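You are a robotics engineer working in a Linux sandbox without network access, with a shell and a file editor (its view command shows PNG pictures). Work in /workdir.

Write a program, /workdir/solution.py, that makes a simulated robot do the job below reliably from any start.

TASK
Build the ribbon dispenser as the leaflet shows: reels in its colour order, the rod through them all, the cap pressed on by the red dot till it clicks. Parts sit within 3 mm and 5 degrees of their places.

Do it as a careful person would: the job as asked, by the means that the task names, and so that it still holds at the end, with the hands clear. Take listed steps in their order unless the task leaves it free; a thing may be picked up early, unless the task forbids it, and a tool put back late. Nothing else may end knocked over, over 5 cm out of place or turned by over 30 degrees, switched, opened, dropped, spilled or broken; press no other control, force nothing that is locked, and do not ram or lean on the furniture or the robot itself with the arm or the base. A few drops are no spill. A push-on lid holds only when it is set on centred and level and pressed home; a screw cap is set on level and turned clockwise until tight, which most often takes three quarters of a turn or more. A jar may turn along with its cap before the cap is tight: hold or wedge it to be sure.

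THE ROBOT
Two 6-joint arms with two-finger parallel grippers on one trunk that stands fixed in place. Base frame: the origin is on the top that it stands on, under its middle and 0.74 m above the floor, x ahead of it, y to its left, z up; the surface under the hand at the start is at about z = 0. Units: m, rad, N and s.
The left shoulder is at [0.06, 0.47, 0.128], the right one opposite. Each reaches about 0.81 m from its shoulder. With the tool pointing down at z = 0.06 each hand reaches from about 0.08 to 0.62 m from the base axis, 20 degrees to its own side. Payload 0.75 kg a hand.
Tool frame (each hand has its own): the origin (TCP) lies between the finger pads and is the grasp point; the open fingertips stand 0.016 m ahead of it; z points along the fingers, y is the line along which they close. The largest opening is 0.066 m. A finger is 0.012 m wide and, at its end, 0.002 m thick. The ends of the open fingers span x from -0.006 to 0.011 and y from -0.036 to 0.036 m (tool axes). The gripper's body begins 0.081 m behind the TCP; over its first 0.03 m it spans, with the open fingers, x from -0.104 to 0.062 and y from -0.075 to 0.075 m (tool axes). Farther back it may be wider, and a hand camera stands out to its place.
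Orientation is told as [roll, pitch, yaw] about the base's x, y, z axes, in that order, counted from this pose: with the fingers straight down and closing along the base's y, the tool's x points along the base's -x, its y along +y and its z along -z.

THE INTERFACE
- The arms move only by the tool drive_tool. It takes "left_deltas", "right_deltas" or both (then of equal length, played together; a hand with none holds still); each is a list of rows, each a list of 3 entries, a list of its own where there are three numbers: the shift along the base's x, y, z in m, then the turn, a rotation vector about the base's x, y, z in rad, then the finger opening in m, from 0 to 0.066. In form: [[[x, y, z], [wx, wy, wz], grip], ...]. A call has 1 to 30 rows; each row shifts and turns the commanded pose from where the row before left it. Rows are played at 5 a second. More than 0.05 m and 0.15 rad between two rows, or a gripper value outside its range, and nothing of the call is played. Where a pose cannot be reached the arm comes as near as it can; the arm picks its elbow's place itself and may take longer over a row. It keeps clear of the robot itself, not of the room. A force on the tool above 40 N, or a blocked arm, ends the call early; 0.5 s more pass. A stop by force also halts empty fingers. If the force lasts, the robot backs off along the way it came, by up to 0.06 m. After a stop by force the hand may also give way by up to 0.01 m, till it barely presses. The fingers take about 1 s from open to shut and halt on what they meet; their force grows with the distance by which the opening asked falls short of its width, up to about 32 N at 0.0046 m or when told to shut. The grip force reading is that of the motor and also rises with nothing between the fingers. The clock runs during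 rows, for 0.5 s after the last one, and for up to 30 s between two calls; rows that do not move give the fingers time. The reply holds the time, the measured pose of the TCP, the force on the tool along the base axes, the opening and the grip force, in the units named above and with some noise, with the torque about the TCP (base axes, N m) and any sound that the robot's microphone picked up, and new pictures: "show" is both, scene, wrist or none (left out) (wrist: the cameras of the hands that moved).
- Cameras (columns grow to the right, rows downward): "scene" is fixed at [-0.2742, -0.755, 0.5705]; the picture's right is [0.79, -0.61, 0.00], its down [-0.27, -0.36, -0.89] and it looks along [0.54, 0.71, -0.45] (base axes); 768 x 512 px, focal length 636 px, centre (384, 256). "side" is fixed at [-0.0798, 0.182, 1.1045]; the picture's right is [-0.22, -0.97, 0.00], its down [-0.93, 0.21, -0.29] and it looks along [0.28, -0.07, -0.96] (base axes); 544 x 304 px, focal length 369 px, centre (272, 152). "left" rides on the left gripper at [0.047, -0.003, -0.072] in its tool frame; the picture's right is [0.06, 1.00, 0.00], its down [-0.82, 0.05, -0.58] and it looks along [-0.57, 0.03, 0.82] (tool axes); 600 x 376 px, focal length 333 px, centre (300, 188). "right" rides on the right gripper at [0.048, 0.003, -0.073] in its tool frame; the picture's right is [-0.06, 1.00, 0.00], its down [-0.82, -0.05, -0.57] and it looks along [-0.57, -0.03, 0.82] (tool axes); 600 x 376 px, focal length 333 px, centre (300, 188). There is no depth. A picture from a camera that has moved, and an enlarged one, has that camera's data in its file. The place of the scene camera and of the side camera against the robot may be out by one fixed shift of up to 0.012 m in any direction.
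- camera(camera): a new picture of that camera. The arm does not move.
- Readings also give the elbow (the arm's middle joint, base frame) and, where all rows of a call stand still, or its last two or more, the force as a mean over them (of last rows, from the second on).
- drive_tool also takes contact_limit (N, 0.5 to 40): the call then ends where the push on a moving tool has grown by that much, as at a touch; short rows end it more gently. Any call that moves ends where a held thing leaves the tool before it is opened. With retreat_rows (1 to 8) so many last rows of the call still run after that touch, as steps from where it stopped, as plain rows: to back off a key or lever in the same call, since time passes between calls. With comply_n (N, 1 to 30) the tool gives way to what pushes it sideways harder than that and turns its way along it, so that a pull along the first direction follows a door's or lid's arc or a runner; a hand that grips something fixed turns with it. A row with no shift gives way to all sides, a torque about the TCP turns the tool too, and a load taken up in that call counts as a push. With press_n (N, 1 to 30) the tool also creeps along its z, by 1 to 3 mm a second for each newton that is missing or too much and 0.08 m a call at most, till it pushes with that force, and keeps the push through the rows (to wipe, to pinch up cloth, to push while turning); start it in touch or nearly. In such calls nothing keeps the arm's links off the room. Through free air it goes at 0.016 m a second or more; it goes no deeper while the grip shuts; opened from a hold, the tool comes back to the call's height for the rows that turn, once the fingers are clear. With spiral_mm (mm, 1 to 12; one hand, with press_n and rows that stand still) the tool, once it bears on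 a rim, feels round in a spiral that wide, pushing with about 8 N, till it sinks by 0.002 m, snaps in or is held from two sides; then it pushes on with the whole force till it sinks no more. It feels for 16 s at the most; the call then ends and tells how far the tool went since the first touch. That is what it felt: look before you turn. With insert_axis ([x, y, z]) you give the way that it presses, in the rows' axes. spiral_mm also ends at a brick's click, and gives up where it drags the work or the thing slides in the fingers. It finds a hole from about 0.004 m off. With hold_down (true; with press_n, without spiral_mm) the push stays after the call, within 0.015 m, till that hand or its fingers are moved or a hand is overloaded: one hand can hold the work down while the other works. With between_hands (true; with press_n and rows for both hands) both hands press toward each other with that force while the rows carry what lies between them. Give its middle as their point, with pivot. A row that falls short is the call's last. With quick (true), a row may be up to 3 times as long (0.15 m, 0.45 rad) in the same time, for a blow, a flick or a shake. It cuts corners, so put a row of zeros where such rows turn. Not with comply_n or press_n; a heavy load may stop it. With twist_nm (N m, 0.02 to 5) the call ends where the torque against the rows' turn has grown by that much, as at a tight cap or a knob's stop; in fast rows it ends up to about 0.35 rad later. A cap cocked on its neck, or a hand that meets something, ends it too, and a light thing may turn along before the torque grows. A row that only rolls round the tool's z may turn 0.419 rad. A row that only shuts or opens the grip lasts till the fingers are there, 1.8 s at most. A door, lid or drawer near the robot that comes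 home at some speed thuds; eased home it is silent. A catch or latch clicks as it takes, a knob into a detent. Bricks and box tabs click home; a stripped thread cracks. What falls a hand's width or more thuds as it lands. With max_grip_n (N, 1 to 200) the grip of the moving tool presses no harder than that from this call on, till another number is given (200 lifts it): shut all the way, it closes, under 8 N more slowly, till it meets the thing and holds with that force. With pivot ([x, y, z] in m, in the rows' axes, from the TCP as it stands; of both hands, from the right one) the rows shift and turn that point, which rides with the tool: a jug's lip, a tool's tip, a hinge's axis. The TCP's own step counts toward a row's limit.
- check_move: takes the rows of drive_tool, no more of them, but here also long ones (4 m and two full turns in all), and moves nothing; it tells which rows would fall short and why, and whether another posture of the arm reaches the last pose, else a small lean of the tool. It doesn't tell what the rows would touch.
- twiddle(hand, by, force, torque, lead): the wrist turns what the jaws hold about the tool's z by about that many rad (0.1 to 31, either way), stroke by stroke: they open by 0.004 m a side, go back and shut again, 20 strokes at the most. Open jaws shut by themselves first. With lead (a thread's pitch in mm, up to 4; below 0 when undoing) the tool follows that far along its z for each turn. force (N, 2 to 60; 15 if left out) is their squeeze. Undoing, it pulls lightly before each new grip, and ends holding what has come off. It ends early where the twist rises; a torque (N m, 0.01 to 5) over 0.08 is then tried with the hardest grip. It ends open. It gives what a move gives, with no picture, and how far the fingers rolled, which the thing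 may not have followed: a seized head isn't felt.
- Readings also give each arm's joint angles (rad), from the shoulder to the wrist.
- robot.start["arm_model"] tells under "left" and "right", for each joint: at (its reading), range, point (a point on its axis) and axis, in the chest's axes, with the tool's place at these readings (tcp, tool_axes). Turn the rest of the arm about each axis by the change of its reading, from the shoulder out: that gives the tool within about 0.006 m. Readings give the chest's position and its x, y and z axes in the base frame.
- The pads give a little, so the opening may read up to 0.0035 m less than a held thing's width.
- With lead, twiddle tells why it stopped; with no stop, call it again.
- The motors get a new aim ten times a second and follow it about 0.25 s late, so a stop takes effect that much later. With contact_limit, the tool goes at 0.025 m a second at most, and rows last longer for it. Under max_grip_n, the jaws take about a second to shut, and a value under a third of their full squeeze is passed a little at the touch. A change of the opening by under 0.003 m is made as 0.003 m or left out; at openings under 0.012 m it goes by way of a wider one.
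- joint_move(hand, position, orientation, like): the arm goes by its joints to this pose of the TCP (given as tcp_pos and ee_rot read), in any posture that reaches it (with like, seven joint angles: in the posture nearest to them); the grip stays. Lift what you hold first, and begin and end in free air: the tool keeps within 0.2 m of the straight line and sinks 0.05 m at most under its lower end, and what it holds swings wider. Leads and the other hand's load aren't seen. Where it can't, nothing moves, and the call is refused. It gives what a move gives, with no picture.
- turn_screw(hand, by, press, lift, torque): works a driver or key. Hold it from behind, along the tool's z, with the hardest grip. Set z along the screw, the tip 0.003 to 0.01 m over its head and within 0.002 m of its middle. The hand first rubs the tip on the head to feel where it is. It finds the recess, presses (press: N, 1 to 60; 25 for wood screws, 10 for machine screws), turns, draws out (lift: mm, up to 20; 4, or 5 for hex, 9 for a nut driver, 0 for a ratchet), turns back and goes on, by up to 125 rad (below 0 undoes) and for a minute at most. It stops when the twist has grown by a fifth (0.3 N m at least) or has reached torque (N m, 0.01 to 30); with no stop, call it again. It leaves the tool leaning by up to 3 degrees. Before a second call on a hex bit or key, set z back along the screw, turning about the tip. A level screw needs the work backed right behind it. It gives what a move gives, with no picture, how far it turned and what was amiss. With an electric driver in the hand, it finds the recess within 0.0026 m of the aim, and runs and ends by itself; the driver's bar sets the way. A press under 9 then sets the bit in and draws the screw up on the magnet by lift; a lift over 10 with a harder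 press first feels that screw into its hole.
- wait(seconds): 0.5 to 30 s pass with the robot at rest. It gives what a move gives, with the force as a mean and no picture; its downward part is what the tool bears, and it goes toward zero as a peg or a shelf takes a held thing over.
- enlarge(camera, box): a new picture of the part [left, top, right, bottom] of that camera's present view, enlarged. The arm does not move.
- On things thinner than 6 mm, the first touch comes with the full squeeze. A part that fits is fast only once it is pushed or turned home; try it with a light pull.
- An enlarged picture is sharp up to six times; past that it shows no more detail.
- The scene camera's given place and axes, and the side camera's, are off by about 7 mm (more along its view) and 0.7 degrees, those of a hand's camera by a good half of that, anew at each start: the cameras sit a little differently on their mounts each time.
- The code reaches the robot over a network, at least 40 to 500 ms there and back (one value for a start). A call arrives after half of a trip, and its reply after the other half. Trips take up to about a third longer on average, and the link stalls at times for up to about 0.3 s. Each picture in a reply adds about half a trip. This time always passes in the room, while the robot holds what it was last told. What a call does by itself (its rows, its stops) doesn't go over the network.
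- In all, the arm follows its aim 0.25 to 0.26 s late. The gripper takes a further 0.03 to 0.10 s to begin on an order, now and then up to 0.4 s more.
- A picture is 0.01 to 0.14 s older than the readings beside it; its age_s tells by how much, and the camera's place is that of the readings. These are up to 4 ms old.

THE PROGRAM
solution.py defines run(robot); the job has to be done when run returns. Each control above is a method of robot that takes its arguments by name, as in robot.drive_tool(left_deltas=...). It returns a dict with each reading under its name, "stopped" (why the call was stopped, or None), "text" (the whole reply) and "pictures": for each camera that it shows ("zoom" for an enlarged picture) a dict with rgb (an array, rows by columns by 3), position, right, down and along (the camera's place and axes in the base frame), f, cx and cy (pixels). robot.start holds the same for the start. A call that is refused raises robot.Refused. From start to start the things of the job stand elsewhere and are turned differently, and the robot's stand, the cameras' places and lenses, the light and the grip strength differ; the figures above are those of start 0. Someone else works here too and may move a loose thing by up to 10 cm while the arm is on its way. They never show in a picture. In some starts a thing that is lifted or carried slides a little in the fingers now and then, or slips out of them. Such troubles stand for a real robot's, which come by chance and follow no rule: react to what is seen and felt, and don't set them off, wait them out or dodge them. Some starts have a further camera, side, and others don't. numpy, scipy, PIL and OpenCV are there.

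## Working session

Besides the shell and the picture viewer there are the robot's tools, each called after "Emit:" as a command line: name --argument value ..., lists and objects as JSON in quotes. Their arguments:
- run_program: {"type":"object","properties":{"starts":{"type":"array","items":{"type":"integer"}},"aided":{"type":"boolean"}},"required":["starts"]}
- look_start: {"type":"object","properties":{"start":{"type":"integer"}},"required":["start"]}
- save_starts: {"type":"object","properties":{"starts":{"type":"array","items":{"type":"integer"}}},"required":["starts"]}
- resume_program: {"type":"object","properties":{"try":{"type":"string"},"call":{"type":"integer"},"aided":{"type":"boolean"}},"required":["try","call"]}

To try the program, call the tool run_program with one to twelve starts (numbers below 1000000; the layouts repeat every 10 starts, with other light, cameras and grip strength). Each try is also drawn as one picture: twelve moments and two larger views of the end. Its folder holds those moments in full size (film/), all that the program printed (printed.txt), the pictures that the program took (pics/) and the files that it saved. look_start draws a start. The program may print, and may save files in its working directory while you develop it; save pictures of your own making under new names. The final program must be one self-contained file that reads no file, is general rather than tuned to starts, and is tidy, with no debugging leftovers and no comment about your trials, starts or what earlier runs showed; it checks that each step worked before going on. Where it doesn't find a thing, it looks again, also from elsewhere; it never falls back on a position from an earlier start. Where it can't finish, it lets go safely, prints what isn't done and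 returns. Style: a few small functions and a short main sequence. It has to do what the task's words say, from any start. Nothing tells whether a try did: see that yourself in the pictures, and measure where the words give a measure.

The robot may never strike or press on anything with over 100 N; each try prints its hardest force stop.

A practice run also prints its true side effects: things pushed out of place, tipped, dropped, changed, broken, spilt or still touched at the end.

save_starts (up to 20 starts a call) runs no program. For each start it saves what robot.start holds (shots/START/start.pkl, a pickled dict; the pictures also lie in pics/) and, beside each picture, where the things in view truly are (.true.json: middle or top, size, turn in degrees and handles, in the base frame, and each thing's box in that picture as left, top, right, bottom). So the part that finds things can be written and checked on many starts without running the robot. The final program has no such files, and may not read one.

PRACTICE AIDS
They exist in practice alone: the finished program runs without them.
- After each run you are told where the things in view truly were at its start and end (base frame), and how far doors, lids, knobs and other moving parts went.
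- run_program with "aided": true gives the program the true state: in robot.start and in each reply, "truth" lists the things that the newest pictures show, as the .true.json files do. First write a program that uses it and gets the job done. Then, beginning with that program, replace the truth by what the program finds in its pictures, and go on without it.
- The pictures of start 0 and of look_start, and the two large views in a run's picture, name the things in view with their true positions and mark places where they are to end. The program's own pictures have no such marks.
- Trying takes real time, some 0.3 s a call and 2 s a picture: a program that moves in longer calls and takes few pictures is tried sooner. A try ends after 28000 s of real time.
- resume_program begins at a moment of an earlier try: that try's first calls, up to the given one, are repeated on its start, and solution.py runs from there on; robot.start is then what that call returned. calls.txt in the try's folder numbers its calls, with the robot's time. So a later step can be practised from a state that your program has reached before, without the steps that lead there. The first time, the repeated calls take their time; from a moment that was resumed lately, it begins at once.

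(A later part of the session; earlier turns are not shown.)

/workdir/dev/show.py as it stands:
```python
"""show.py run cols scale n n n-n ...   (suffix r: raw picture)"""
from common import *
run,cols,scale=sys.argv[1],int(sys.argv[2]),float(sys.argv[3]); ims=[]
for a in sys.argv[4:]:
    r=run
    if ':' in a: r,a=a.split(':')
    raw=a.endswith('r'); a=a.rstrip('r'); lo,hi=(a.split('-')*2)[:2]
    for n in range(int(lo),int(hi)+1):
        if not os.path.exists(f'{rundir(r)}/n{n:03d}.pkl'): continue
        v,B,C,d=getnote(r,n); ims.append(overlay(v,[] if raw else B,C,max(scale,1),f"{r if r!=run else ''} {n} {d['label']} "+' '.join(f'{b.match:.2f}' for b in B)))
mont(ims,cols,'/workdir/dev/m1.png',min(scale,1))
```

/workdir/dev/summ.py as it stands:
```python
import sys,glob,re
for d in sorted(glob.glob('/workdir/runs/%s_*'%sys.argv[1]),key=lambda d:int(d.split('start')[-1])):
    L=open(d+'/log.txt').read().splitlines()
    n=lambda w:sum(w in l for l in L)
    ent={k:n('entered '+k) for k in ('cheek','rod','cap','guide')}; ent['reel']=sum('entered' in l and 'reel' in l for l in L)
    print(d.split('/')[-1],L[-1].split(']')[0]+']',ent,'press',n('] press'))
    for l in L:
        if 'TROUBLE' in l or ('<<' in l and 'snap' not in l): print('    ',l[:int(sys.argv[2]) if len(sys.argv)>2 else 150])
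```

Emit:
run_program --starts '[111,112,115,128,213,122,138,123,124,127]' --aided true

```text
start 111: the program ran to its end; ended at 804 s after 428 calls; force stops 0; side effects: none; picture: runs/034_start111/film.png
truly, at the start (base frame, m): dispenser base middle [0.183, -0.087, 0.018], turned -89.0 degrees; dispenser cheek middle [0.308, -0.195, 0.043], turned -88.0 degrees; dispenser cheek middle [0.31, -0.255, 0.043], turned -88.0 degrees; red satin reel middle [0.168, 0.205, 0.038], turned -99.0 degrees; yellow satin reel middle [0.186, 0.323, 0.038], turned -99.0 degrees; green satin reel middle [0.159, 0.146, 0.038], turned -99.0 degrees; blue satin reel middle [0.177, 0.264, 0.038], turned -99.0 degrees; guide bar middle [0.313, -0.355, 0.024], turned -88.0 degrees; reel rod middle [0.022, 0.214, 0.024], turned 8.0 degrees; red rod cap middle [0.024, -0.224, 0.02], turned 115.0 degrees; leaflet middle [0.417, 0.077, 0.133], turned -93.0 degrees; parts board middle [0.311, -0.29, 0.009], turned -88.0 degrees; reel cradle middle [0.173, 0.235, 0.008], turned -99.0 degrees; orange overlock cone middle [0.53, 0.405, 0.051], turned -90.0 degrees; teal overlock cone middle [0.55, 0.48, 0.051], turned -90.0 degrees; cap rest middle [0.024, -0.224, 0.006], turned -65.0 degrees
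truly, at the end (base frame, m): dispenser base middle [0.182, -0.09, 0.018], turned -89.0 degrees; dispenser cheek middle [0.193, -0.17, 0.042], turned -89.0 degrees; dispenser cheek middle [0.19, -0.01, 0.042], turned -89.0 degrees; red satin reel middle [0.191, -0.032, 0.048], turned -89.0 degrees; yellow satin reel middle [0.192, -0.07, 0.048], turned -89.0 degrees; green satin reel middle [0.193, -0.11, 0.048], turned -89.0 degrees; blue satin reel middle [0.193, -0.151, 0.048], turned -89.0 degrees; guide bar middle [0.143, -0.091, 0.027], turned -89.0 degrees; reel rod middle [0.192, -0.084, 0.048], turned 1.0 degrees; red rod cap middle [0.194, -0.189, 0.048], turned -179.0 degrees; parts board middle [0.311, -0.29, 0.009], turned -88.0 degrees; reel cradle middle [0.172, 0.235, 0.008], turned -100.0 degrees; orange overlock cone middle [0.53, 0.405, 0.051], turned -90.0 degrees; teal overlock cone middle [0.55, 0.48, 0.051], turned -90.0 degrees; cap rest middle [0.024, -0.224, 0.006], turned -65.0 degrees; rod rest middle [0.023, 0.21, 0.012], turned -82.0 degrees
Done.

start 112: the program ran to its end; ended at 795 s after 470 calls; force stops 0; side effects: none; picture: runs/034_start112/film.png
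truly, at the start (base frame, m): dispenser base middle [0.149, -0.046, 0.018], turned -107.0 degrees; dispenser cheek middle [0.223, -0.265, 0.043], turned -88.0 degrees; dispenser cheek middle [0.225, -0.325, 0.043], turned -88.0 degrees; red satin reel middle [0.32, 0.104, 0.038], turned -77.0 degrees; yellow satin reel middle [0.292, 0.221, 0.038], turned -77.0 degrees; green satin reel middle [0.333, 0.046, 0.038], turned -77.0 degrees; blue satin reel middle [0.306, 0.163, 0.038], turned -77.0 degrees; guide bar middle [0.228, -0.425, 0.024], turned -88.0 degrees; reel rod middle [0.11, 0.257, 0.024], turned -25.0 degrees; red rod cap middle [-0.008, -0.265, 0.02], turned 120.0 degrees; leaflet middle [0.491, -0.124, 0.133], turned -92.0 degrees; orange overlock cone middle [0.53, 0.405, 0.051], turned -90.0 degrees; reel cradle middle [0.313, 0.133, 0.008], turned -77.0 degrees; teal overlock cone middle [0.55, 0.48, 0.051], turned -90.0 degrees; rod rest middle [0.109, 0.253, 0.012], turned -115.0 degrees; parts board middle [0.226, -0.36, 0.009], turned -88.0 degrees
truly, at the end (base frame, m): dispenser base middle [0.149, -0.048, 0.018], turned -107.0 degrees; dispenser cheek middle [0.134, -0.127, 0.042], turned -108.0 degrees; dispenser cheek middle [0.182, 0.026, 0.042], turned -107.0 degrees; red satin reel middle [0.176, 0.006, 0.048], turned -107.0 degrees; yellow satin reel middle [0.164, -0.033, 0.048], turned -107.0 degrees; green satin reel middle [0.152, -0.071, 0.048], turned -107.0 degrees; blue satin reel middle [0.14, -0.108, 0.048], turned -107.0 degrees; guide bar middle [0.111, -0.036, 0.027], turned -107.0 degrees; reel rod middle [0.16, -0.045, 0.048], turned -18.0 degrees; red rod cap middle [0.129, -0.145, 0.048], turned 162.0 degrees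; parts board middle [0.23, -0.36, 0.009], turned -89.0 degrees; orange overlock cone middle [0.53, 0.405, 0.051], turned -90.0 degrees; rod rest middle [0.109, 0.253, 0.012], turned -115.0 degrees; teal overlock cone middle [0.55, 0.48, 0.051], turned -90.0 degrees; reel cradle middle [0.311, 0.133, 0.008], turned -76.0 degrees; cap rest middle [-0.009, -0.265, 0.006], turned -60.0 degrees
Trouble with the guide bar: the guide bar was gripped askew, and now lies where the hand can stand upright
Done.

start 115: the program ran to its end; ended at 834 s after 419 calls; force stops 0; side effects: none; picture: runs/034_start115/film.png
truly, at the start (base frame, m): dispenser base middle [0.202, -0.045, 0.018], turned -58.0 degrees; dispenser cheek middle [0.326, -0.224, 0.043], turned -118.0 degrees; dispenser cheek middle [0.298, -0.277, 0.043], turned -118.0 degrees; red satin reel middle [0.223, 0.182, 0.038], turned -76.0 degrees; yellow satin reel middle [0.194, 0.298, 0.038], turned -76.0 degrees; green satin reel middle [0.238, 0.124, 0.038], turned -76.0 degrees; blue satin reel middle [0.208, 0.24, 0.038], turned -76.0 degrees; guide bar middle [0.251, -0.365, 0.024], turned -118.0 degrees; reel rod middle [0.024, 0.224, 0.024], turned -23.0 degrees; red rod cap middle [0.015, -0.286, 0.02], turned 94.0 degrees; leaflet middle [0.464, 0.063, 0.133], turned -95.0 degrees; reel cradle middle [0.216, 0.211, 0.008], turned -76.0 degrees; parts board middle [0.281, -0.307, 0.009], turned -118.0 degrees; orange overlock cone middle [0.53, 0.405, 0.051], turned -90.0 degrees; teal overlock cone middle [0.55, 0.48, 0.051], turned -90.0 degrees; rod rest middle [0.023, 0.22, 0.012], turned -113.0 degrees
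truly, at the end (base frame, m): dispenser base middle [0.205, -0.048, 0.018], turned -57.0 degrees; dispenser cheek middle [0.257, -0.11, 0.042], turned -57.0 degrees; dispenser cheek middle [0.17, 0.024, 0.042], turned -57.0 degrees; red satin reel middle [0.181, 0.007, 0.048], turned -57.0 degrees; yellow satin reel middle [0.202, -0.026, 0.048], turned -57.0 degrees; green satin reel middle [0.225, -0.06, 0.048], turned -57.0 degrees; blue satin reel middle [0.247, -0.095, 0.048], turned -57.0 degrees; guide bar middle [0.172, -0.07, 0.027], turned -57.0 degrees; reel rod middle [0.21, -0.039, 0.048], turned 33.0 degrees; red rod cap middle [0.268, -0.126, 0.048], turned 33.0 degrees; parts board middle [0.281, -0.307, 0.009], turned -118.0 degrees; reel cradle middle [0.212, 0.211, 0.008], turned -76.0 degrees; orange overlock cone middle [0.53, 0.405, 0.051], turned -90.0 degrees; teal overlock cone middle [0.55, 0.48, 0.051], turned -90.0 degrees; cap rest middle [0.015, -0.286, 0.006], turned -86.0 degrees; rod rest middle [0.023, 0.22, 0.012], turned -113.0 degrees
Trouble with the cap: a move was cut short: out of reach
Done.

start 128: the program ran to its end; ended at 1045 s after 461 calls; force stops 0; side effects: none; picture: runs/034_start128/film.png
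truly, at the start (base frame, m): dispenser base middle [0.143, 0.023, 0.018], turned -75.0 degrees; dispenser cheek middle [0.201, -0.144, 0.043], turned -95.0 degrees; dispenser cheek middle [0.195, -0.204, 0.043], turned -95.0 degrees; red satin reel middle [0.23, 0.293, 0.038], turned -90.0 degrees; yellow satin reel middle [0.231, 0.413, 0.038], turned -90.0 degrees; green satin reel middle [0.23, 0.233, 0.038], turned -90.0 degrees; blue satin reel middle [0.231, 0.353, 0.038], turned -90.0 degrees; guide bar middle [0.187, -0.304, 0.024], turned -95.0 degrees; reel rod middle [0.008, 0.249, 0.024], turned -28.0 degrees; red rod cap middle [0.035, -0.22, 0.02], turned 71.0 degrees; orange overlock cone middle [0.53, 0.505, 0.051], turned -90.0 degrees; reel cradle middle [0.23, 0.323, 0.008], turned -90.0 degrees; teal overlock cone middle [0.55, 0.58, 0.051], turned -90.0 degrees; parts board middle [0.192, -0.239, 0.009], turned -95.0 degrees
truly, at the end (base frame, m): dispenser base middle [0.143, 0.02, 0.018], turned -75.0 degrees; dispenser cheek middle [0.173, -0.055, 0.042], turned -75.0 degrees; dispenser cheek middle [0.133, 0.1, 0.042], turned -75.0 degrees; red satin reel middle [0.138, 0.08, 0.048], turned -75.0 degrees; yellow satin reel middle [0.148, 0.041, 0.048], turned -76.0 degrees; green satin reel middle [0.158, 0.002, 0.048], turned -75.0 degrees; blue satin reel middle [0.168, -0.037, 0.048], turned -75.0 degrees; guide bar middle [0.105, 0.011, 0.027], turned -75.0 degrees; reel rod middle [0.152, 0.028, 0.048], turned 15.0 degrees; red rod cap middle [0.178, -0.073, 0.048], turned -165.0 degrees; reel cradle middle [0.229, 0.324, 0.008], turned -91.0 degrees; parts board middle [0.192, -0.24, 0.009], turned -95.0 degrees; orange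 overlock cone middle [0.53, 0.505, 0.051], turned -90.0 degrees; teal overlock cone middle [0.55, 0.58, 0.051], turned -90.0 degrees; cap rest middle [0.035, -0.22, 0.006], turned -109.0 degrees; rod rest middle [0.006, 0.245, 0.012], turned -117.0 degrees
Trouble with the red reel: the red reel has slid so far that the fingers would catch the cheek
Done.

start 213: the program ran to its end; ended at 859 s after 432 calls; force stops 0; side effects: none; picture: runs/034_start213/film.png
truly, at the start (base frame, m): dispenser base middle [0.176, -0.06, 0.018], turned -63.0 degrees; dispenser cheek middle [0.262, -0.234, 0.043], turned -106.0 degrees; dispenser cheek middle [0.245, -0.292, 0.043], turned -106.0 degrees; red satin reel middle [0.162, 0.17, 0.038], turned -104.0 degrees; yellow satin reel middle [0.191, 0.287, 0.038], turned -104.0 degrees; green satin reel middle [0.147, 0.112, 0.038], turned -104.0 degrees; blue satin reel middle [0.176, 0.228, 0.038], turned -104.0 degrees; guide bar middle [0.217, -0.388, 0.024], turned -106.0 degrees; reel rod middle [0.003, 0.222, 0.024], turned -32.0 degrees; red rod cap middle [0.1, -0.238, 0.02], turned 82.0 degrees; leaflet middle [0.427, -0.042, 0.133], turned -92.0 degrees; orange overlock cone middle [0.53, 0.405, 0.051], turned -90.0 degrees; reel cradle middle [0.169, 0.199, 0.008], turned -104.0 degrees; teal overlock cone middle [0.55, 0.48, 0.051], turned -90.0 degrees; parts board middle [0.236, -0.325, 0.009], turned -106.0 degrees; cap rest middle [0.1, -0.238, 0.006], turned -98.0 degrees
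truly, at the end (base frame, m): dispenser base middle [0.177, -0.061, 0.018], turned -63.0 degrees; dispenser cheek middle [0.15, 0.014, 0.042], turned -63.0 degrees; dispenser cheek middle [0.222, -0.128, 0.042], turned -63.0 degrees; red satin reel middle [0.159, -0.003, 0.048], turned -63.0 degrees; yellow satin reel middle [0.178, -0.04, 0.048], turned -63.0 degrees; green satin reel middle [0.195, -0.075, 0.048], turned -63.0 degrees; blue satin reel middle [0.213, -0.111, 0.048], turned -63.0 degrees; guide bar middle [0.142, -0.079, 0.027], turned -63.0 degrees; reel rod middle [0.184, -0.052, 0.048], turned 27.0 degrees; red rod cap middle [0.231, -0.145, 0.048], turned -154.0 degrees; parts board middle [0.236, -0.325, 0.009], turned -106.0 degrees; reel cradle middle [0.167, 0.2, 0.008], turned -104.0 degrees; orange overlock cone middle [0.53, 0.405, 0.051], turned -90.0 degrees; cap rest middle [0.097, -0.238, 0.006], turned -98.0 degrees; teal overlock cone middle [0.55, 0.48, 0.051], turned -90.0 degrees; rod rest middle [0.001, 0.218, 0.012], turned -122.0 degrees
Done.

start 122: the program ran to its end; ended at 1006 s after 478 calls; force stops 0; side effects: none; picture: runs/034_start122/film.png
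truly, at the start (base frame, m): dispenser base middle [0.149, -0.046, 0.018], turned -107.0 degrees; dispenser cheek middle [0.223, -0.265, 0.043], turned -88.0 degrees; dispenser cheek middle [0.225, -0.325, 0.043], turned -88.0 degrees; red satin reel middle [0.32, 0.104, 0.038], turned -77.0 degrees; yellow satin reel middle [0.292, 0.221, 0.038], turned -77.0 degrees; green satin reel middle [0.333, 0.046, 0.038], turned -77.0 degrees; blue satin reel middle [0.306, 0.163, 0.038], turned -77.0 degrees; guide bar middle [0.228, -0.425, 0.024], turned -88.0 degrees; reel rod middle [0.11, 0.257, 0.024], turned -25.0 degrees; red rod cap middle [-0.008, -0.265, 0.02], turned 120.0 degrees; leaflet middle [0.491, -0.124, 0.133], turned -92.0 degrees; reel cradle middle [0.313, 0.133, 0.008], turned -77.0 degrees; orange overlock cone middle [0.53, 0.405, 0.051], turned -90.0 degrees; rod rest middle [0.109, 0.253, 0.012], turned -115.0 degrees; parts board middle [0.226, -0.36, 0.009], turned -88.0 degrees; teal overlock cone middle [0.55, 0.48, 0.051], turned -90.0 degrees
truly, at the end (base frame, m): dispenser base middle [0.148, -0.049, 0.018], turned -107.0 degrees; dispenser cheek middle [0.18, 0.025, 0.042], turned -107.0 degrees; dispenser cheek middle [0.135, -0.129, 0.042], turned -107.0 degrees; red satin reel middle [0.174, 0.005, 0.048], turned -107.0 degrees; yellow satin reel middle [0.162, -0.034, 0.048], turned -107.0 degrees; green satin reel middle [0.151, -0.073, 0.048], turned -107.0 degrees; blue satin reel middle [0.14, -0.111, 0.048], turned -106.0 degrees; guide bar middle [0.11, -0.038, 0.027], turned -106.0 degrees; reel rod middle [0.159, -0.047, 0.048], turned -17.0 degrees; red rod cap middle [0.129, -0.147, 0.048], turned 163.0 degrees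; parts board middle [0.23, -0.359, 0.009], turned -88.0 degrees; orange overlock cone middle [0.53, 0.405, 0.051], turned -90.0 degrees; rod rest middle [0.109, 0.253, 0.012], turned -115.0 degrees; teal overlock cone middle [0.55, 0.48, 0.051], turned -90.0 degrees; reel cradle middle [0.312, 0.133, 0.008], turned -77.0 degrees; cap rest middle [-0.009, -0.265, 0.006], turned -60.0 degrees
Trouble with the guide bar: the guide bar was gripped askew, and now lies where the hand can stand upright
Done.

start 138: the program ran to its end; ended at 987 s after 458 calls; force stops 0; side effects: none; picture: runs/034_start138/film.png
truly, at the start (base frame, m): dispenser base middle [0.143, 0.023, 0.018], turned -75.0 degrees; dispenser cheek middle [0.201, -0.144, 0.043], turned -95.0 degrees; dispenser cheek middle [0.195, -0.204, 0.043], turned -95.0 degrees; red satin reel middle [0.23, 0.293, 0.038], turned -90.0 degrees; yellow satin reel middle [0.231, 0.413, 0.038], turned -90.0 degrees; green satin reel middle [0.23, 0.233, 0.038], turned -90.0 degrees; blue satin reel middle [0.231, 0.353, 0.038], turned -90.0 degrees; guide bar middle [0.187, -0.304, 0.024], turned -95.0 degrees; reel rod middle [0.008, 0.249, 0.024], turned -28.0 degrees; red rod cap middle [0.035, -0.22, 0.02], turned 71.0 degrees; reel cradle middle [0.23, 0.323, 0.008], turned -90.0 degrees; orange overlock cone middle [0.53, 0.505, 0.051], turned -90.0 degrees; teal overlock cone middle [0.55, 0.58, 0.051], turned -90.0 degrees; parts board middle [0.192, -0.239, 0.009], turned -95.0 degrees
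truly, at the end (base frame, m): dispenser base middle [0.143, 0.02, 0.018], turned -76.0 degrees; dispenser cheek middle [0.134, 0.1, 0.042], turned -77.0 degrees; dispenser cheek middle [0.171, -0.056, 0.042], turned -77.0 degrees; red satin reel middle [0.139, 0.08, 0.048], turned -76.0 degrees; yellow satin reel middle [0.148, 0.041, 0.048], turned -76.0 degrees; green satin reel middle [0.158, 0.001, 0.048], turned -76.0 degrees; blue satin reel middle [0.167, -0.038, 0.048], turned -76.0 degrees; guide bar middle [0.105, 0.01, 0.027], turned -76.0 degrees; reel rod middle [0.152, 0.028, 0.048], turned 13.0 degrees; red rod cap middle [0.176, -0.074, 0.048], turned 14.0 degrees; reel cradle middle [0.228, 0.323, 0.008], turned -90.0 degrees; parts board middle [0.193, -0.239, 0.009], turned -95.0 degrees; orange overlock cone middle [0.53, 0.505, 0.051], turned -90.0 degrees; rod rest middle [0.007, 0.244, 0.012], turned -117.0 degrees; cap rest middle [0.034, -0.22, 0.006], turned -109.0 degrees; teal overlock cone middle [0.55, 0.58, 0.051], turned -90.0 degrees
Done.

start 123: the program ran to its end; ended at 765 s after 446 calls; force stops 0; side effects: none; picture: runs/034_start123/film.png
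truly, at the start (base frame, m): dispenser base middle [0.176, -0.059, 0.018], turned -63.0 degrees; dispenser cheek middle [0.262, -0.234, 0.043], turned -106.0 degrees; dispenser cheek middle [0.245, -0.292, 0.043], turned -106.0 degrees; red satin reel middle [0.162, 0.17, 0.038], turned -104.0 degrees; yellow satin reel middle [0.191, 0.287, 0.038], turned -104.0 degrees; green satin reel middle [0.147, 0.112, 0.038], turned -104.0 degrees; blue satin reel middle [0.176, 0.228, 0.038], turned -104.0 degrees; guide bar middle [0.217, -0.388, 0.024], turned -106.0 degrees; reel rod middle [0.003, 0.222, 0.024], turned -32.0 degrees; red rod cap middle [0.1, -0.238, 0.02], turned 82.0 degrees; leaflet middle [0.427, -0.042, 0.133], turned -92.0 degrees; reel cradle middle [0.169, 0.199, 0.008], turned -104.0 degrees; orange overlock cone middle [0.53, 0.405, 0.051], turned -90.0 degrees; cap rest middle [0.1, -0.238, 0.006], turned -98.0 degrees; parts board middle [0.236, -0.325, 0.009], turned -106.0 degrees; rod rest middle [0.002, 0.218, 0.012], turned -122.0 degrees
truly, at the end (base frame, m): dispenser base middle [0.176, -0.061, 0.018], turned -64.0 degrees; dispenser cheek middle [0.22, -0.129, 0.042], turned -64.0 degrees; dispenser cheek middle [0.15, 0.015, 0.042], turned -64.0 degrees; red satin reel middle [0.159, -0.004, 0.048], turned -64.0 degrees; yellow satin reel middle [0.177, -0.039, 0.048], turned -64.0 degrees; green satin reel middle [0.195, -0.076, 0.048], turned -64.0 degrees; blue satin reel middle [0.212, -0.112, 0.048], turned -64.0 degrees; guide bar middle [0.141, -0.078, 0.027], turned -64.0 degrees; reel rod middle [0.183, -0.052, 0.048], turned 26.0 degrees; red rod cap middle [0.229, -0.146, 0.048], turned -154.0 degrees; parts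 board middle [0.236, -0.325, 0.009], turned -106.0 degrees; reel cradle middle [0.167, 0.2, 0.008], turned -104.0 degrees; orange overlock cone middle [0.53, 0.405, 0.051], turned -90.0 degrees; cap rest middle [0.098, -0.238, 0.006], turned -98.0 degrees; rod rest middle [0.001, 0.218, 0.012], turned -122.0 degrees
Trouble with the red reel: the red reel has slid so far that the fingers would catch the cheek
Done.

start 124: the program ran to its end; ended at 715 s after 406 calls; force stops 0; side effects: none; picture: runs/034_start124/film.png
truly, at the start (base frame, m): dispenser base middle [0.173, -0.049, 0.018], turned -73.0 degrees; dispenser cheek middle [0.267, -0.218, 0.043], turned -98.0 degrees; dispenser cheek middle [0.258, -0.277, 0.043], turned -98.0 degrees; red satin reel middle [0.178, 0.183, 0.038], turned -75.0 degrees; yellow satin reel middle [0.147, 0.299, 0.038], turned -75.0 degrees; green satin reel middle [0.193, 0.125, 0.038], turned -75.0 degrees; blue satin reel middle [0.162, 0.241, 0.038], turned -75.0 degrees; guide bar middle [0.244, -0.376, 0.024], turned -98.0 degrees; reel rod middle [0.028, 0.206, 0.024], turned 24.0 degrees; red rod cap middle [0.075, -0.286, 0.02], turned 73.0 degrees; leaflet middle [0.467, -0.025, 0.133], turned -81.0 degrees; reel cradle middle [0.17, 0.212, 0.008], turned -75.0 degrees; parts board middle [0.253, -0.312, 0.009], turned -98.0 degrees; rod rest middle [0.031, 0.202, 0.012], turned -66.0 degrees; orange overlock cone middle [0.53, 0.455, 0.051], turned -90.0 degrees; cap rest middle [0.075, -0.286, 0.006], turned -107.0 degrees
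truly, at the end (base frame, m): dispenser base middle [0.173, -0.051, 0.018], turned -74.0 degrees; dispenser cheek middle [0.206, -0.124, 0.042], turned -74.0 degrees; dispenser cheek middle [0.16, 0.029, 0.042], turned -74.0 degrees; red satin reel middle [0.166, 0.009, 0.048], turned -74.0 degrees; yellow satin reel middle [0.177, -0.029, 0.048], turned -74.0 degrees; green satin reel middle [0.189, -0.068, 0.048], turned -74.0 degrees; blue satin reel middle [0.2, -0.105, 0.048], turned -74.0 degrees; guide bar middle [0.135, -0.062, 0.027], turned -74.0 degrees; reel rod middle [0.181, -0.042, 0.048], turned 16.0 degrees; red rod cap middle [0.211, -0.142, 0.048], turned 25.0 degrees; parts board middle [0.253, -0.312, 0.009], turned -98.0 degrees; cap rest middle [0.075, -0.286, 0.006], turned -107.0 degrees; reel cradle middle [0.167, 0.212, 0.008], turned -76.0 degrees; rod rest middle [0.03, 0.202, 0.012], turned -66.0 degrees
Trouble with the red reel: the red reel has slid so far that the fingers would catch the cheek
Done.

start 127: the program ran to its end; ended at 340 s after 194 calls; force stops 0; side effects: none; picture: runs/034_start127/film.png
truly, at the start (base frame, m): dispenser base middle [0.204, -0.039, 0.018], turned -83.0 degrees; dispenser cheek middle [0.232, -0.254, 0.043], turned -81.0 degrees; dispenser cheek middle [0.242, -0.313, 0.043], turned -81.0 degrees; red satin reel middle [0.233, 0.2, 0.038], turned -88.0 degrees; yellow satin reel middle [0.228, 0.32, 0.038], turned -88.0 degrees; green satin reel middle [0.235, 0.14, 0.038], turned -88.0 degrees; blue satin reel middle [0.23, 0.26, 0.038], turned -88.0 degrees; guide bar middle [0.258, -0.412, 0.024], turned -81.0 degrees; reel rod middle [0.085, 0.222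, 0.024], turned -1.0 degrees; red rod cap middle [0.144, -0.329, 0.02], turned 101.0 degrees; leaflet middle [0.447, 0.036, 0.133], turned -97.0 degrees; reel cradle middle [0.231, 0.23, 0.008], turned -88.0 degrees; orange overlock cone middle [0.53, 0.405, 0.051], turned -90.0 degrees; rod rest middle [0.086, 0.218, 0.012], turned -91.0 degrees; parts board middle [0.247, -0.348, 0.009], turned -81.0 degrees; cap rest middle [0.144, -0.329, 0.006], turned -79.0 degrees
truly, at the end (base frame, m): dispenser base middle [0.204, -0.039, 0.018], turned -83.0 degrees; dispenser cheek middle [0.233, -0.254, 0.043], turned -81.0 degrees; dispenser cheek middle [0.242, -0.304, 0.043], turned -81.0 degrees; red satin reel middle [0.233, 0.2, 0.038], turned -88.0 degrees; yellow satin reel middle [0.228, 0.32, 0.038], turned -88.0 degrees; green satin reel middle [0.235, 0.14, 0.038], turned -88.0 degrees; blue satin reel middle [0.23, 0.26, 0.038], turned -88.0 degrees; guide bar middle [0.258, -0.412, 0.024], turned -81.0 degrees; reel rod middle [0.085, 0.222, 0.024], turned -1.0 degrees; red rod cap middle [0.144, -0.329, 0.02], turned 101.0 degrees; parts board middle [0.248, -0.347, 0.009], turned -81.0 degrees; cap rest middle [0.144, -0.329, 0.006], turned -79.0 degrees; reel cradle middle [0.231, 0.23, 0.008], turned -88.0 degrees; orange overlock cone middle [0.53, 0.405, 0.051], turned -90.0 degrees; teal overlock cone middle [0.55, 0.48, 0.051], turned -90.0 degrees; rod rest middle [0.086, 0.218, 0.012], turned -91.0 degrees
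Trouble with the cheek: a move was cut short: stopped in row 10 (right hand): the held thing left the tool; the commanded pose is now the measured one
Trouble with the cheek: the cheek is not found
Trouble with the cheek: the cheek is not found
Trouble with the cheek: the cheek is not found
Trouble with the cheek: the cheek is not found
Not done: cheek, blue reel, green reel, yellow reel, red reel, rod, cap, guide bar
```

```bash
cd /workdir; python3 dev/summ.py 034 130 | grep -v "not found"; sed -n 8,40p runs/034_start127/log.txt | cut -c1-200; python3 dev/show.py 034_start127 2 1.0 7 8 9 10
```

```text
034_start111 [c422 t785 p80] {'cheek': 2, 'rod': 2, 'cap': 1, 'guide': 1, 'reel': 4} press 8
034_start112 [c462 t773 p58] {'cheek': 3, 'rod': 2, 'cap': 1, 'guide': 1, 'reel': 4} press 7
     [c425 t714 p52] TROUBLE guide bar the guide bar was gripped askew, and now lies where the hand can stand upright
034_start115 [c413 t814 p121] {'cheek': 2, 'rod': 2, 'cap': 1, 'guide': 1, 'reel': 4} press 10
     [c310 t634 p107]   << drive_tool {'right hand out of reach, approached as far as the arm can': "row 5 (row 5: the arm would meet t
     [c310 t634 p107] TROUBLE cap a move was cut short: out of reach
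034_start122 [c472 t989 p294] {'cheek': 2, 'rod': 2, 'cap': 1, 'guide': 1, 'reel': 4} press 25
     [c439 t936 p285] TROUBLE guide bar the guide bar was gripped askew, and now lies where the hand can stand upright
034_start123 [c442 t750 p70] {'cheek': 2, 'rod': 2, 'cap': 1, 'guide': 3, 'reel': 4} press 15
     [c190 t352 p30] TROUBLE red reel the red reel has slid so far that the fingers would catch the cheek
034_start124 [c401 t699 p104] {'cheek': 2, 'rod': 2, 'cap': 1, 'guide': 1, 'reel': 4} press 8
     [c192 t329 p26] TROUBLE red reel the red reel has slid so far that the fingers would catch the cheek
034_start127 [c192 t334 p46] {'cheek': 0, 'rod': 0, 'cap': 0, 'guide': 0, 'reel': 0} press 0
     [c30 t58 p7]   << drive_tool {'stopped': 'stopped in row 10 (right hand): the held thing left the tool; the commanded pose is now 
     [c33 t58 p7] TROUBLE cheek a move was cut short: stopped in row 10 (right hand): the held thing left the tool; the commanded pose 
034_start128 [c457 t1029 p293] {'cheek': 2, 'rod': 2, 'cap': 1, 'guide': 1, 'reel': 4} press 26
     [c196 t390 p44] TROUBLE red reel the red reel has slid so far that the fingers would catch the cheek
034_start138 [c452 t969 p348] {'cheek': 2, 'rod': 2, 'cap': 1, 'guide': 4, 'reel': 4} press 15
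034_start213 [c426 t840 p142] {'cheek': 2, 'rod': 2, 'cap': 1, 'guide': 1, 'reel': 4} press 15
[c13 t27 p4]    learn right [ 0.17 -1.34  0.2  -0.08  0.05  0.17] chi 1.33
[c16 t32 p5] #5 cheek ['CHEEK 0.95/56 [ 0.   0.   0.1  0.1 -0.2  0.1]']
[c16 t32 p6] #6 cheek ['CHEEK 0.87/60 [ 0.  -0.   0.   0.3 -0.1 -0. ]']
[c17 t32 p6] hold (0, 0, -3) 20 0 margin 10
[c21 t41 p7] #7 pick cheek [ 0.3  1.6  1.3 -0.2  0.1 -0. ] z 50.4 ['CHEEK 0.81/178 [ 0.3  1.6  1.3 -0.2  0.1 -0. ]']
[c29 t55 p7] grip 55.2 [ 0.79  0.18 -0.06 -0.11  0.07 -0.02]
[c30 t58 p7]   << drive_tool {'stopped': 'stopped in row 10 (right hand): the held thing left the tool; the commanded pose is now the measured one', 'stopped in row 10 (right hand)': 'the held thing l
[c30 t58 p7]    DROP at [0.2499, 0.4403, 0.2911] [0.2469, -0.3193, 0.1022]
[c32 t58 p7]    DROP right dispenser cheek [0.233, -0.254, 0.043] -81.0 0
[c32 t58 p7]    DROP right dispenser cheek [0.242, -0.304, 0.043] -81.0 17
[c32 t58 p7]    DROP right red satin reel [0.233, 0.2, 0.038] -88.0 0
[c32 t58 p7]    DROP right yellow satin reel [0.228, 0.32, 0.038] -88.0 0
[c32 t58 p7]    DROP right green satin reel [0.235, 0.14, 0.038] -88.0 0
[c32 t58 p7]    DROP right blue satin reel [0.23, 0.26, 0.038] -88.0 0
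[c32 t58 p7]    DROP right guide bar [0.258, -0.412, 0.024] -81.0 0
[c32 t58 p7]    DROP right reel rod [0.085, 0.222, 0.024] -1.0 90
[c32 t58 p7]    DROP right red rod cap [0.144, -0.329, 0.02] 101.0 90
[c33 t58 p7]    DROP scene dispenser cheek [0.233, -0.254, 0.043] -81.0 0
[c33 t58 p7]    DROP scene dispenser cheek [0.242, -0.304, 0.043] -81.0 17
[c33 t58 p7]    DROP scene red satin reel [0.233, 0.2, 0.038] -88.0 0
[c33 t58 p7]    DROP scene yellow satin reel [0.228, 0.32, 0.038] -88.0 0
[c33 t58 p7]    DROP scene green satin reel [0.235, 0.14, 0.038] -88.0 0
[c33 t58 p7]    DROP scene blue satin reel [0.23, 0.26, 0.038] -88.0 0
[c33 t58 p7]    DROP scene guide bar [0.258, -0.412, 0.024] -81.0 0
[c33 t58 p7]    DROP scene reel rod [0.085, 0.222, 0.024] -1.0 90
[c33 t58 p7]    DROP scene red rod cap [0.144, -0.329, 0.02] 101.0 90
[c33 t58 p7] TROUBLE cheek a move was cut short: stopped in row 10 (right hand): the held thing left the tool; the commanded pose is now the measured one
[c42 t75 p8] #8 cheek ['CHEEK 0.72/44 [-4.  -1.9 -0.2  0.2 -2.4  5.1]']
[c43 t75 p8] hold (0, 0, -3) 20 0 margin 10
[c47 t82 p9] #9 pick cheek [ 9.  15.4 -0.7 -0.8 -1.1 -3.4] z 48.5 ['CHEEK 0.60/178 [ 4.   5.4  7.  -0.8 -1.1 -3.4]']
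[c51 t90 p10] #10 cheek ['CHEEK 0.74/58 [-4.8 -6.   0.1 -0.  -3.2  0. ]']
[c52 t90 p10] hold (0, 0, -3) 20 0 margin 10
[c56 t97 p11] #11 pick cheek [ 4.3  1.7  1.7  1.8 -1.8 -2.1] z 51.3 ['CHEEK 0.68/183 [ 4.3  1.7  1.7  1.8 -1.8 -2.1]']
```

View /workdir/dev/m1.png

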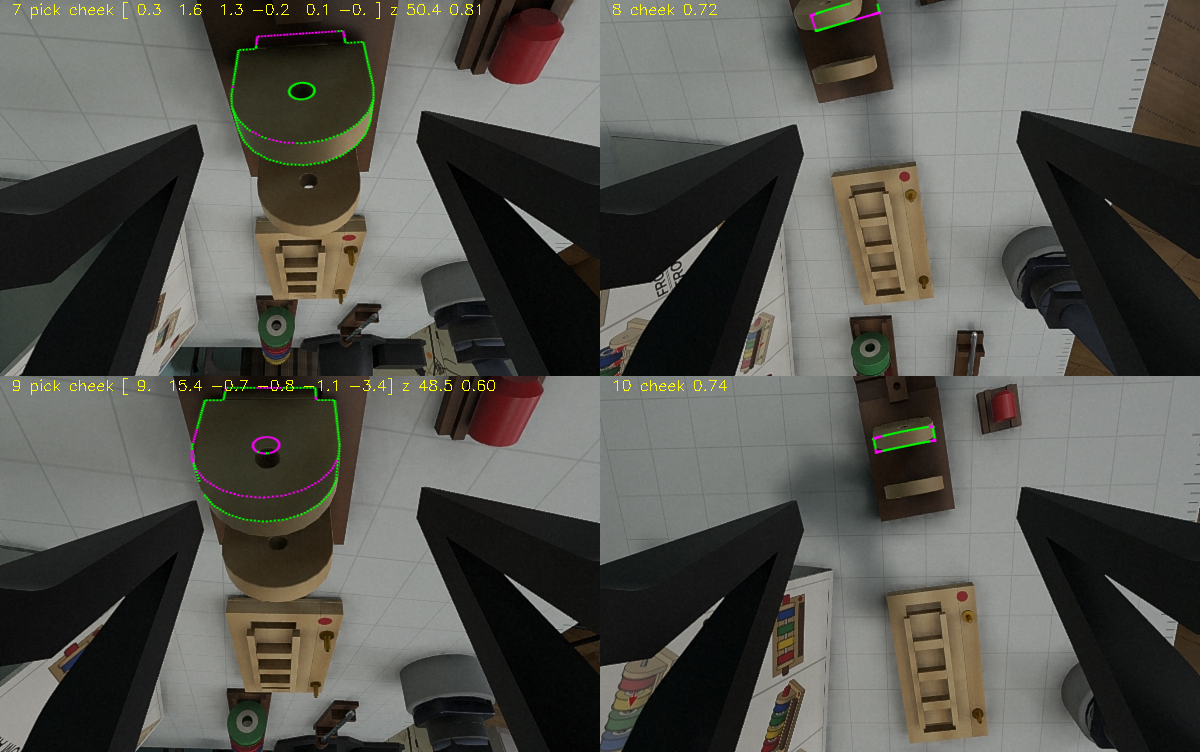

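```bash
cd /workdir && ls && ls dev && wc -l src/*.py && ls dev/resume.pkl 2>/dev/null; ls /tmp/ed.py; cat src/a_geom.py src/b_shapes.py
```

```text
dev
pics
runs
shots
solution.py
src
src_v14
src_v18
src_v19
src_v20
src_v21
src_v22
src_v23
start0
an_arm.py
an_arm2.py
an_arm3.py
an_arm4.py
an_arm5.py
an_band.py
arm.pkl
band.pkl
build.sh
cal_base.py
cal_fing.py
cal_parts.py
col1.py
common.py
endchk.py
endfit.py
endreel.py
exlib.py
lost.pkl
lostchk.py
m1.png
m2.png
mont.py
p_reach.py
pk.py
reachtest.py
show.py
slips.py
summ.py
t1.py
t2.py
t3.py
t4.py
t5.py
t6.py
t7.py
t_cap.py
t_caprest.py
t_err.py
t_force.py
t_hand.py
t_lay.py
t_mast.py
t_own.py
t_reach.py
t_rod.py
t_search.py
t_shaft.py
t_sight.py
t_slip.py
z_debug.py
  146 src/a_geom.py
   88 src/b_shapes.py
  134 src/c_fit.py
  149 src/d_arm.py
   83 src/e_see.py
  180 src/f_bench.py
  538 src/g_job.py
 1318 total
/tmp/ed.py
import itertools
from contextlib import suppress
from dataclasses import dataclass

import cv2
import numpy as np
from scipy.spatial import ConvexHull
from scipy.spatial.transform import Rotation

X, Y, Z = np.eye(3)
RADIANS = np.r_[1, 1, 1, np.radians([1, 1, 1])]


# ---------------------------------------------------------------- poses (4 x 4, millimetres)

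def pose(place=(0, 0, 0), axes=np.eye(3)):
    matrix = np.eye(4)
    matrix[:3, :3], matrix[:3, 3] = axes, place
    return matrix


def shift(x=0.0, y=0.0, z=0.0):
    return pose((x, y, z))


def spin(vector):
    return cv2.Rodrigues(np.asarray(vector, float))[0]


def turn(axis, degrees):
    return pose(axes=spin(np.radians(degrees) * axis))


def inv(matrix):
    return np.linalg.inv(matrix)


def carry(matrix, points):
    return np.asarray(points, float) @ matrix[:3, :3].T + matrix[:3, 3]


def unit(vector):
    return vector / np.maximum(np.linalg.norm(vector, axis=-1, keepdims=True), 1e-12)


def twist(matrix):
    """A pose as a shift and a rotation vector."""
    return np.r_[matrix[:3, 3], Rotation.from_matrix(matrix[:3, :3]).as_rotvec()]


def untwist(step):
    return pose(step[:3], spin(step[3:]))


def way(start, end):
    """The shift and the rotation vector, both along the robot's axes, that lead from one pose to another."""
    return np.r_[end[:3, 3] - start[:3, 3], Rotation.from_matrix(end[:3, :3] @ start[:3, :3].T).as_rotvec()]


def moved(start, step):
    return pose(start[:3, 3] + step[:3], spin(step[3:]) @ start[:3, :3])


def gap(a, b):
    """The distance and the angle in degrees between two poses."""
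    step = twist(inv(a) @ b)
    return np.linalg.norm(step[:3]), np.degrees(np.linalg.norm(step[3:]))


def around(at, xs=(0,), ys=(0,), zs=(0,), pitches=(0,), frame=None):
    """The pose, and a grid of poses round it along the axes of the frame (its own, if none is given)."""
    frame = at if frame is None else frame
    return [at] + [frame @ shift(x, y, z) @ turn(Y, pitch) @ inv(frame) @ at
                   for x, y, z, pitch in itertools.product(xs, ys, zs, pitches)]


def heading(matrix):
    return np.degrees(np.arctan2(matrix[1, 0], matrix[0, 0]))


# ---------------------------------------------------------------- shapes

class Shape:
    """Convex solids, which hide what is behind them, and points along the edges that pictures show."""

    def __init__(self):
        self.solids, self.corners, self.dots = [], [], np.zeros((0, 14))

    def edge(self, a, b, face, other, smooth=False):
        count = max(1, round(np.linalg.norm(b - a) / 1.5))
        along = a + np.outer((np.arange(count) + 0.5) / count, b - a)
        rest = np.tile(np.r_[unit(b - a), face, other, smooth, np.linalg.norm(b - a) / count], (count, 1))
        self.dots = np.vstack([self.dots, np.hstack([along, rest])])

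    def solid(self, points, edges=True, standing=False):
        hull = ConvexHull(points)
        self.solids.append(np.unique(hull.equations.round(6), axis=0))
        self.corners.append(hull.points[hull.vertices])
        for i, j in itertools.product(range(len(hull.simplices)), range(3)):
            face, other = hull.equations[[i, hull.neighbors[i, j]], :3]
            on_ground = standing and min(face[2], other[2]) < -0.99
            if edges and i < hull.neighbors[i, j] and face @ other < 0.9999 and not on_ground:
                self.edge(*hull.points[np.delete(hull.simplices[i], j)], face, other, face @ other > 0.85)
        return self

    def box(self, xs, ys, zs, standing=True, edges=True):
        return self.solid(np.array(list(itertools.product(xs, ys, zs)), float), edges, standing)

    def lathe(self, centre, axis, profile, standing=False):
        return self.solid(np.vstack([ring(np.add(centre, at * axis), axis, r) for at, r in profile]), True, standing)

    def outline(self, points, face):
        points = np.asarray(points, float)
        for a, b in zip(points, np.roll(points, 1, axis=0)):
            self.edge(a, b, face, face)
        return self

    def add(self, other, at):
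        axes = at[:3, :3].T
        for planes in other.solids:
            self.solids.append(np.c_[planes[:, :3] @ axes, planes[:, 3] - planes[:, :3] @ axes @ at[:3, 3]])
        self.corners += [carry(at, corners) for corners in other.corners]
        directions = other.dots[:, 3:12] @ np.kron(np.eye(3), axes)
        self.dots = np.vstack([self.dots, np.c_[carry(at, other.dots[:, :3]), directions, other.dots[:, 12:]]])
        return self


def ring(centre, axis, radius, count=40):
    angles = np.arange(count) * 2 * np.pi / count
    return centre + radius * (np.outer(np.cos(angles), np.roll(axis, 1)) + np.outer(np.sin(angles), np.roll(axis, 2)))


def hidden(eye, points, bodies):
    """Which of the points lie in or behind one of the bodies, seen from the eye."""
    result = np.zeros(len(points), bool)
    for body in bodies:
        back = inv(body.pose)
        start, ends = carry(back, eye), carry(back, points)
        for planes in body.shape.solids:
            a = planes[:, :3] @ start + planes[:, 3] + 0.05
            b = ends @ planes[:, :3].T + planes[:, 3] + 0.05
            cross = a / np.where(np.abs(a - b) < 1e-9, 1e-9, a - b)
            enter = np.where(a > b, cross, 0).max(axis=1)
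            leave = np.where(a <= b, cross, 1).min(axis=1)
            result |= (0 < enter) & (enter < np.minimum(leave, 1))
    return result


# ---------------------------------------------------------------- the kit (x runs along the rod, toward the red dot)

def base_shape():
    shape = Shape().box((-100, 100), (-50, 50), (0, 18)).outline(ring(np.array([89, -35, 18]), Z, 6.35), Z)
    for k in (-1, 1):
        shape.box((-73.35, 73.35), (10 + k * 17.1, 10 + k * 23.9), (18, 25.7))
        shape.outline([(k * x, 10 + y, 18) for x, y in [(73.7, -20.3), (86.3, -20.3), (86.3, 20.3), (73.7, 20.3)]], Z)
        shape.lathe((k * 65, -39, 18), Z, [(0, 7), (3, 7)], standing=True)
        shape.lathe((k * 65, -39, 18), Z, [(3, 2.95), (14.7, 2.95), (17, 1.85)], standing=True)
    for x in (-39.85, 0, 39.85):
        shape.box((x - 5.55, x + 5.55), (-6.8, 26.8), (18, 28.5))
    return shape


def cheek_shape():
    """The origin is the middle of the hole."""
    arch = [(27.9 * np.cos(a), 27.9 * np.sin(a)) for a in np.linspace(0, np.pi, 13)] + [(-27.9, -31), (27.9, -31)]
    shape = Shape().solid(np.array([(x, y, z) for y, z in arch for x in (-5.95, 5.95)]))
    shape.box((-5.95, 5.95), (-20, 20), (-41, -31), standing=False)
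    shape.dots = shape.dots[(np.abs(shape.dots[:, 2] + 31) > 0.1) | (np.abs(shape.dots[:, 1]) > 20.1)]
    return shape.outline(ring(5.95 * X, X, 5), X).outline(ring(-5.95 * X, X, 5), -X)


def reel_shape():
    shape = Shape().lathe((0, 0, 0), X, [(-10.5, 26.2), (10.5, 26.2)])
    for k in (-1, 1):
        shape.lathe((0, 0, 0), X, [(k * 12, 28), (k * 10.5, 28)])
        shape.outline(ring(k * 12 * X, X, 7.55), k * X).outline(ring(k * 12 * X, X, 15), k * X)
    return shape


def rod_shape():
    """The origin is where the shaft leaves the knob."""
    shape = Shape().lathe((0, 0, 0), X, [(0, 3.95), (185, 3.95), (187, 2.2)])
    return shape.lathe((0, 0, 0), X, [(-26, 7), (-22, 11), (-3, 11), (0, 9)])


def cap_shape():
    return Shape().lathe((0, 0, 0), X, [(-12.5, 11), (8.5, 11), (12.5, 7)]).outline(ring(-12.5 * X, X, 4.5), -X)


def bar_shape():
    shape = Shape().box((-78, 78), (-9, 9), (-6, 6), standing=False)
    for x, k in itertools.product((-65, 65), (-1, 1)):
        shape.outline(ring(np.array([x, 0, 6 * k]), Z, 3.5), k * Z)
    return shape


def board_shape():
    shape = Shape().box((-125, -5), (-40, 40), (0, 18)).box((-5, 125), (-40, 40), (0, 7.8))
    return shape.box((15, 24.5), (-40, 40), (7.8, 18)).box((105.5, 115), (-40, 40), (7.8, 18))


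def rod_rest_shape():
    shape = Shape().box((-80, 80), (-20, 20), (0, 6.5))
    for x, k in itertools.product((-55, 55), (-1, 1)):
        shape.box((x - 5, x + 5), (k * 4.8, k * 20), (6.5, 24))
    return shape.box((-60, -50), (-5, 5), (6, 20), edges=False).box((50, 60), (-5, 5), (6, 20), edges=False)


def finger_shape(opening):
    """Both fingers in the tool's frame, as the hand's own camera sees them."""
    shape = Shape()
    for k in (-1, 1):
        def at(x, y, z):
            return np.array([x, k * (opening / 2 + y), z])
        for a, b in [(at(7.4, 0, 16), at(-2.4, 0, 16)), (at(-2.4, 0, 16), at(-20.7, 5.1, -34.2)),
                     (at(7.4, 1.85, 16), at(13.5, 15.2, -14.1))]:
            shape.edge(a, b, -Z, -Z)
    return shape


def hand_cover(opening):
    """The hand with a margin round it: no edge is looked for behind this."""
    shape = Shape().box((-106, 64), (-77, 77), (-250, -79), edges=False)
    for k in (-1, 1):
        wedge = [(x, y, 17) for x in (-3.5, 8.5) for y in (-1, 3)] + [(x, y, -35) for x in (-22, 19) for y in (4, 26)]
        knuckle = list(itertools.product((-30, 30), (4.5, 70), (-38, -60)))
        for points in (wedge, knuckle):
            shape.solid(np.array(points) * [1, k, 1] + k * opening / 2 * Y, edges=False)
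    return shape


BASE, CHEEK, REEL, ROD, CAP, BAR = base_shape(), cheek_shape(), reel_shape(), rod_shape(), cap_shape(), bar_shape()
BOARD, ROD_REST = board_shape(), rod_rest_shape()
PAD = np.linspace([(-2.4, 0, 16), (7.4, 0, 16)], [(-13.7, 0, -15), (13.7, 0, -15)], 12).reshape(-1, 3)
```

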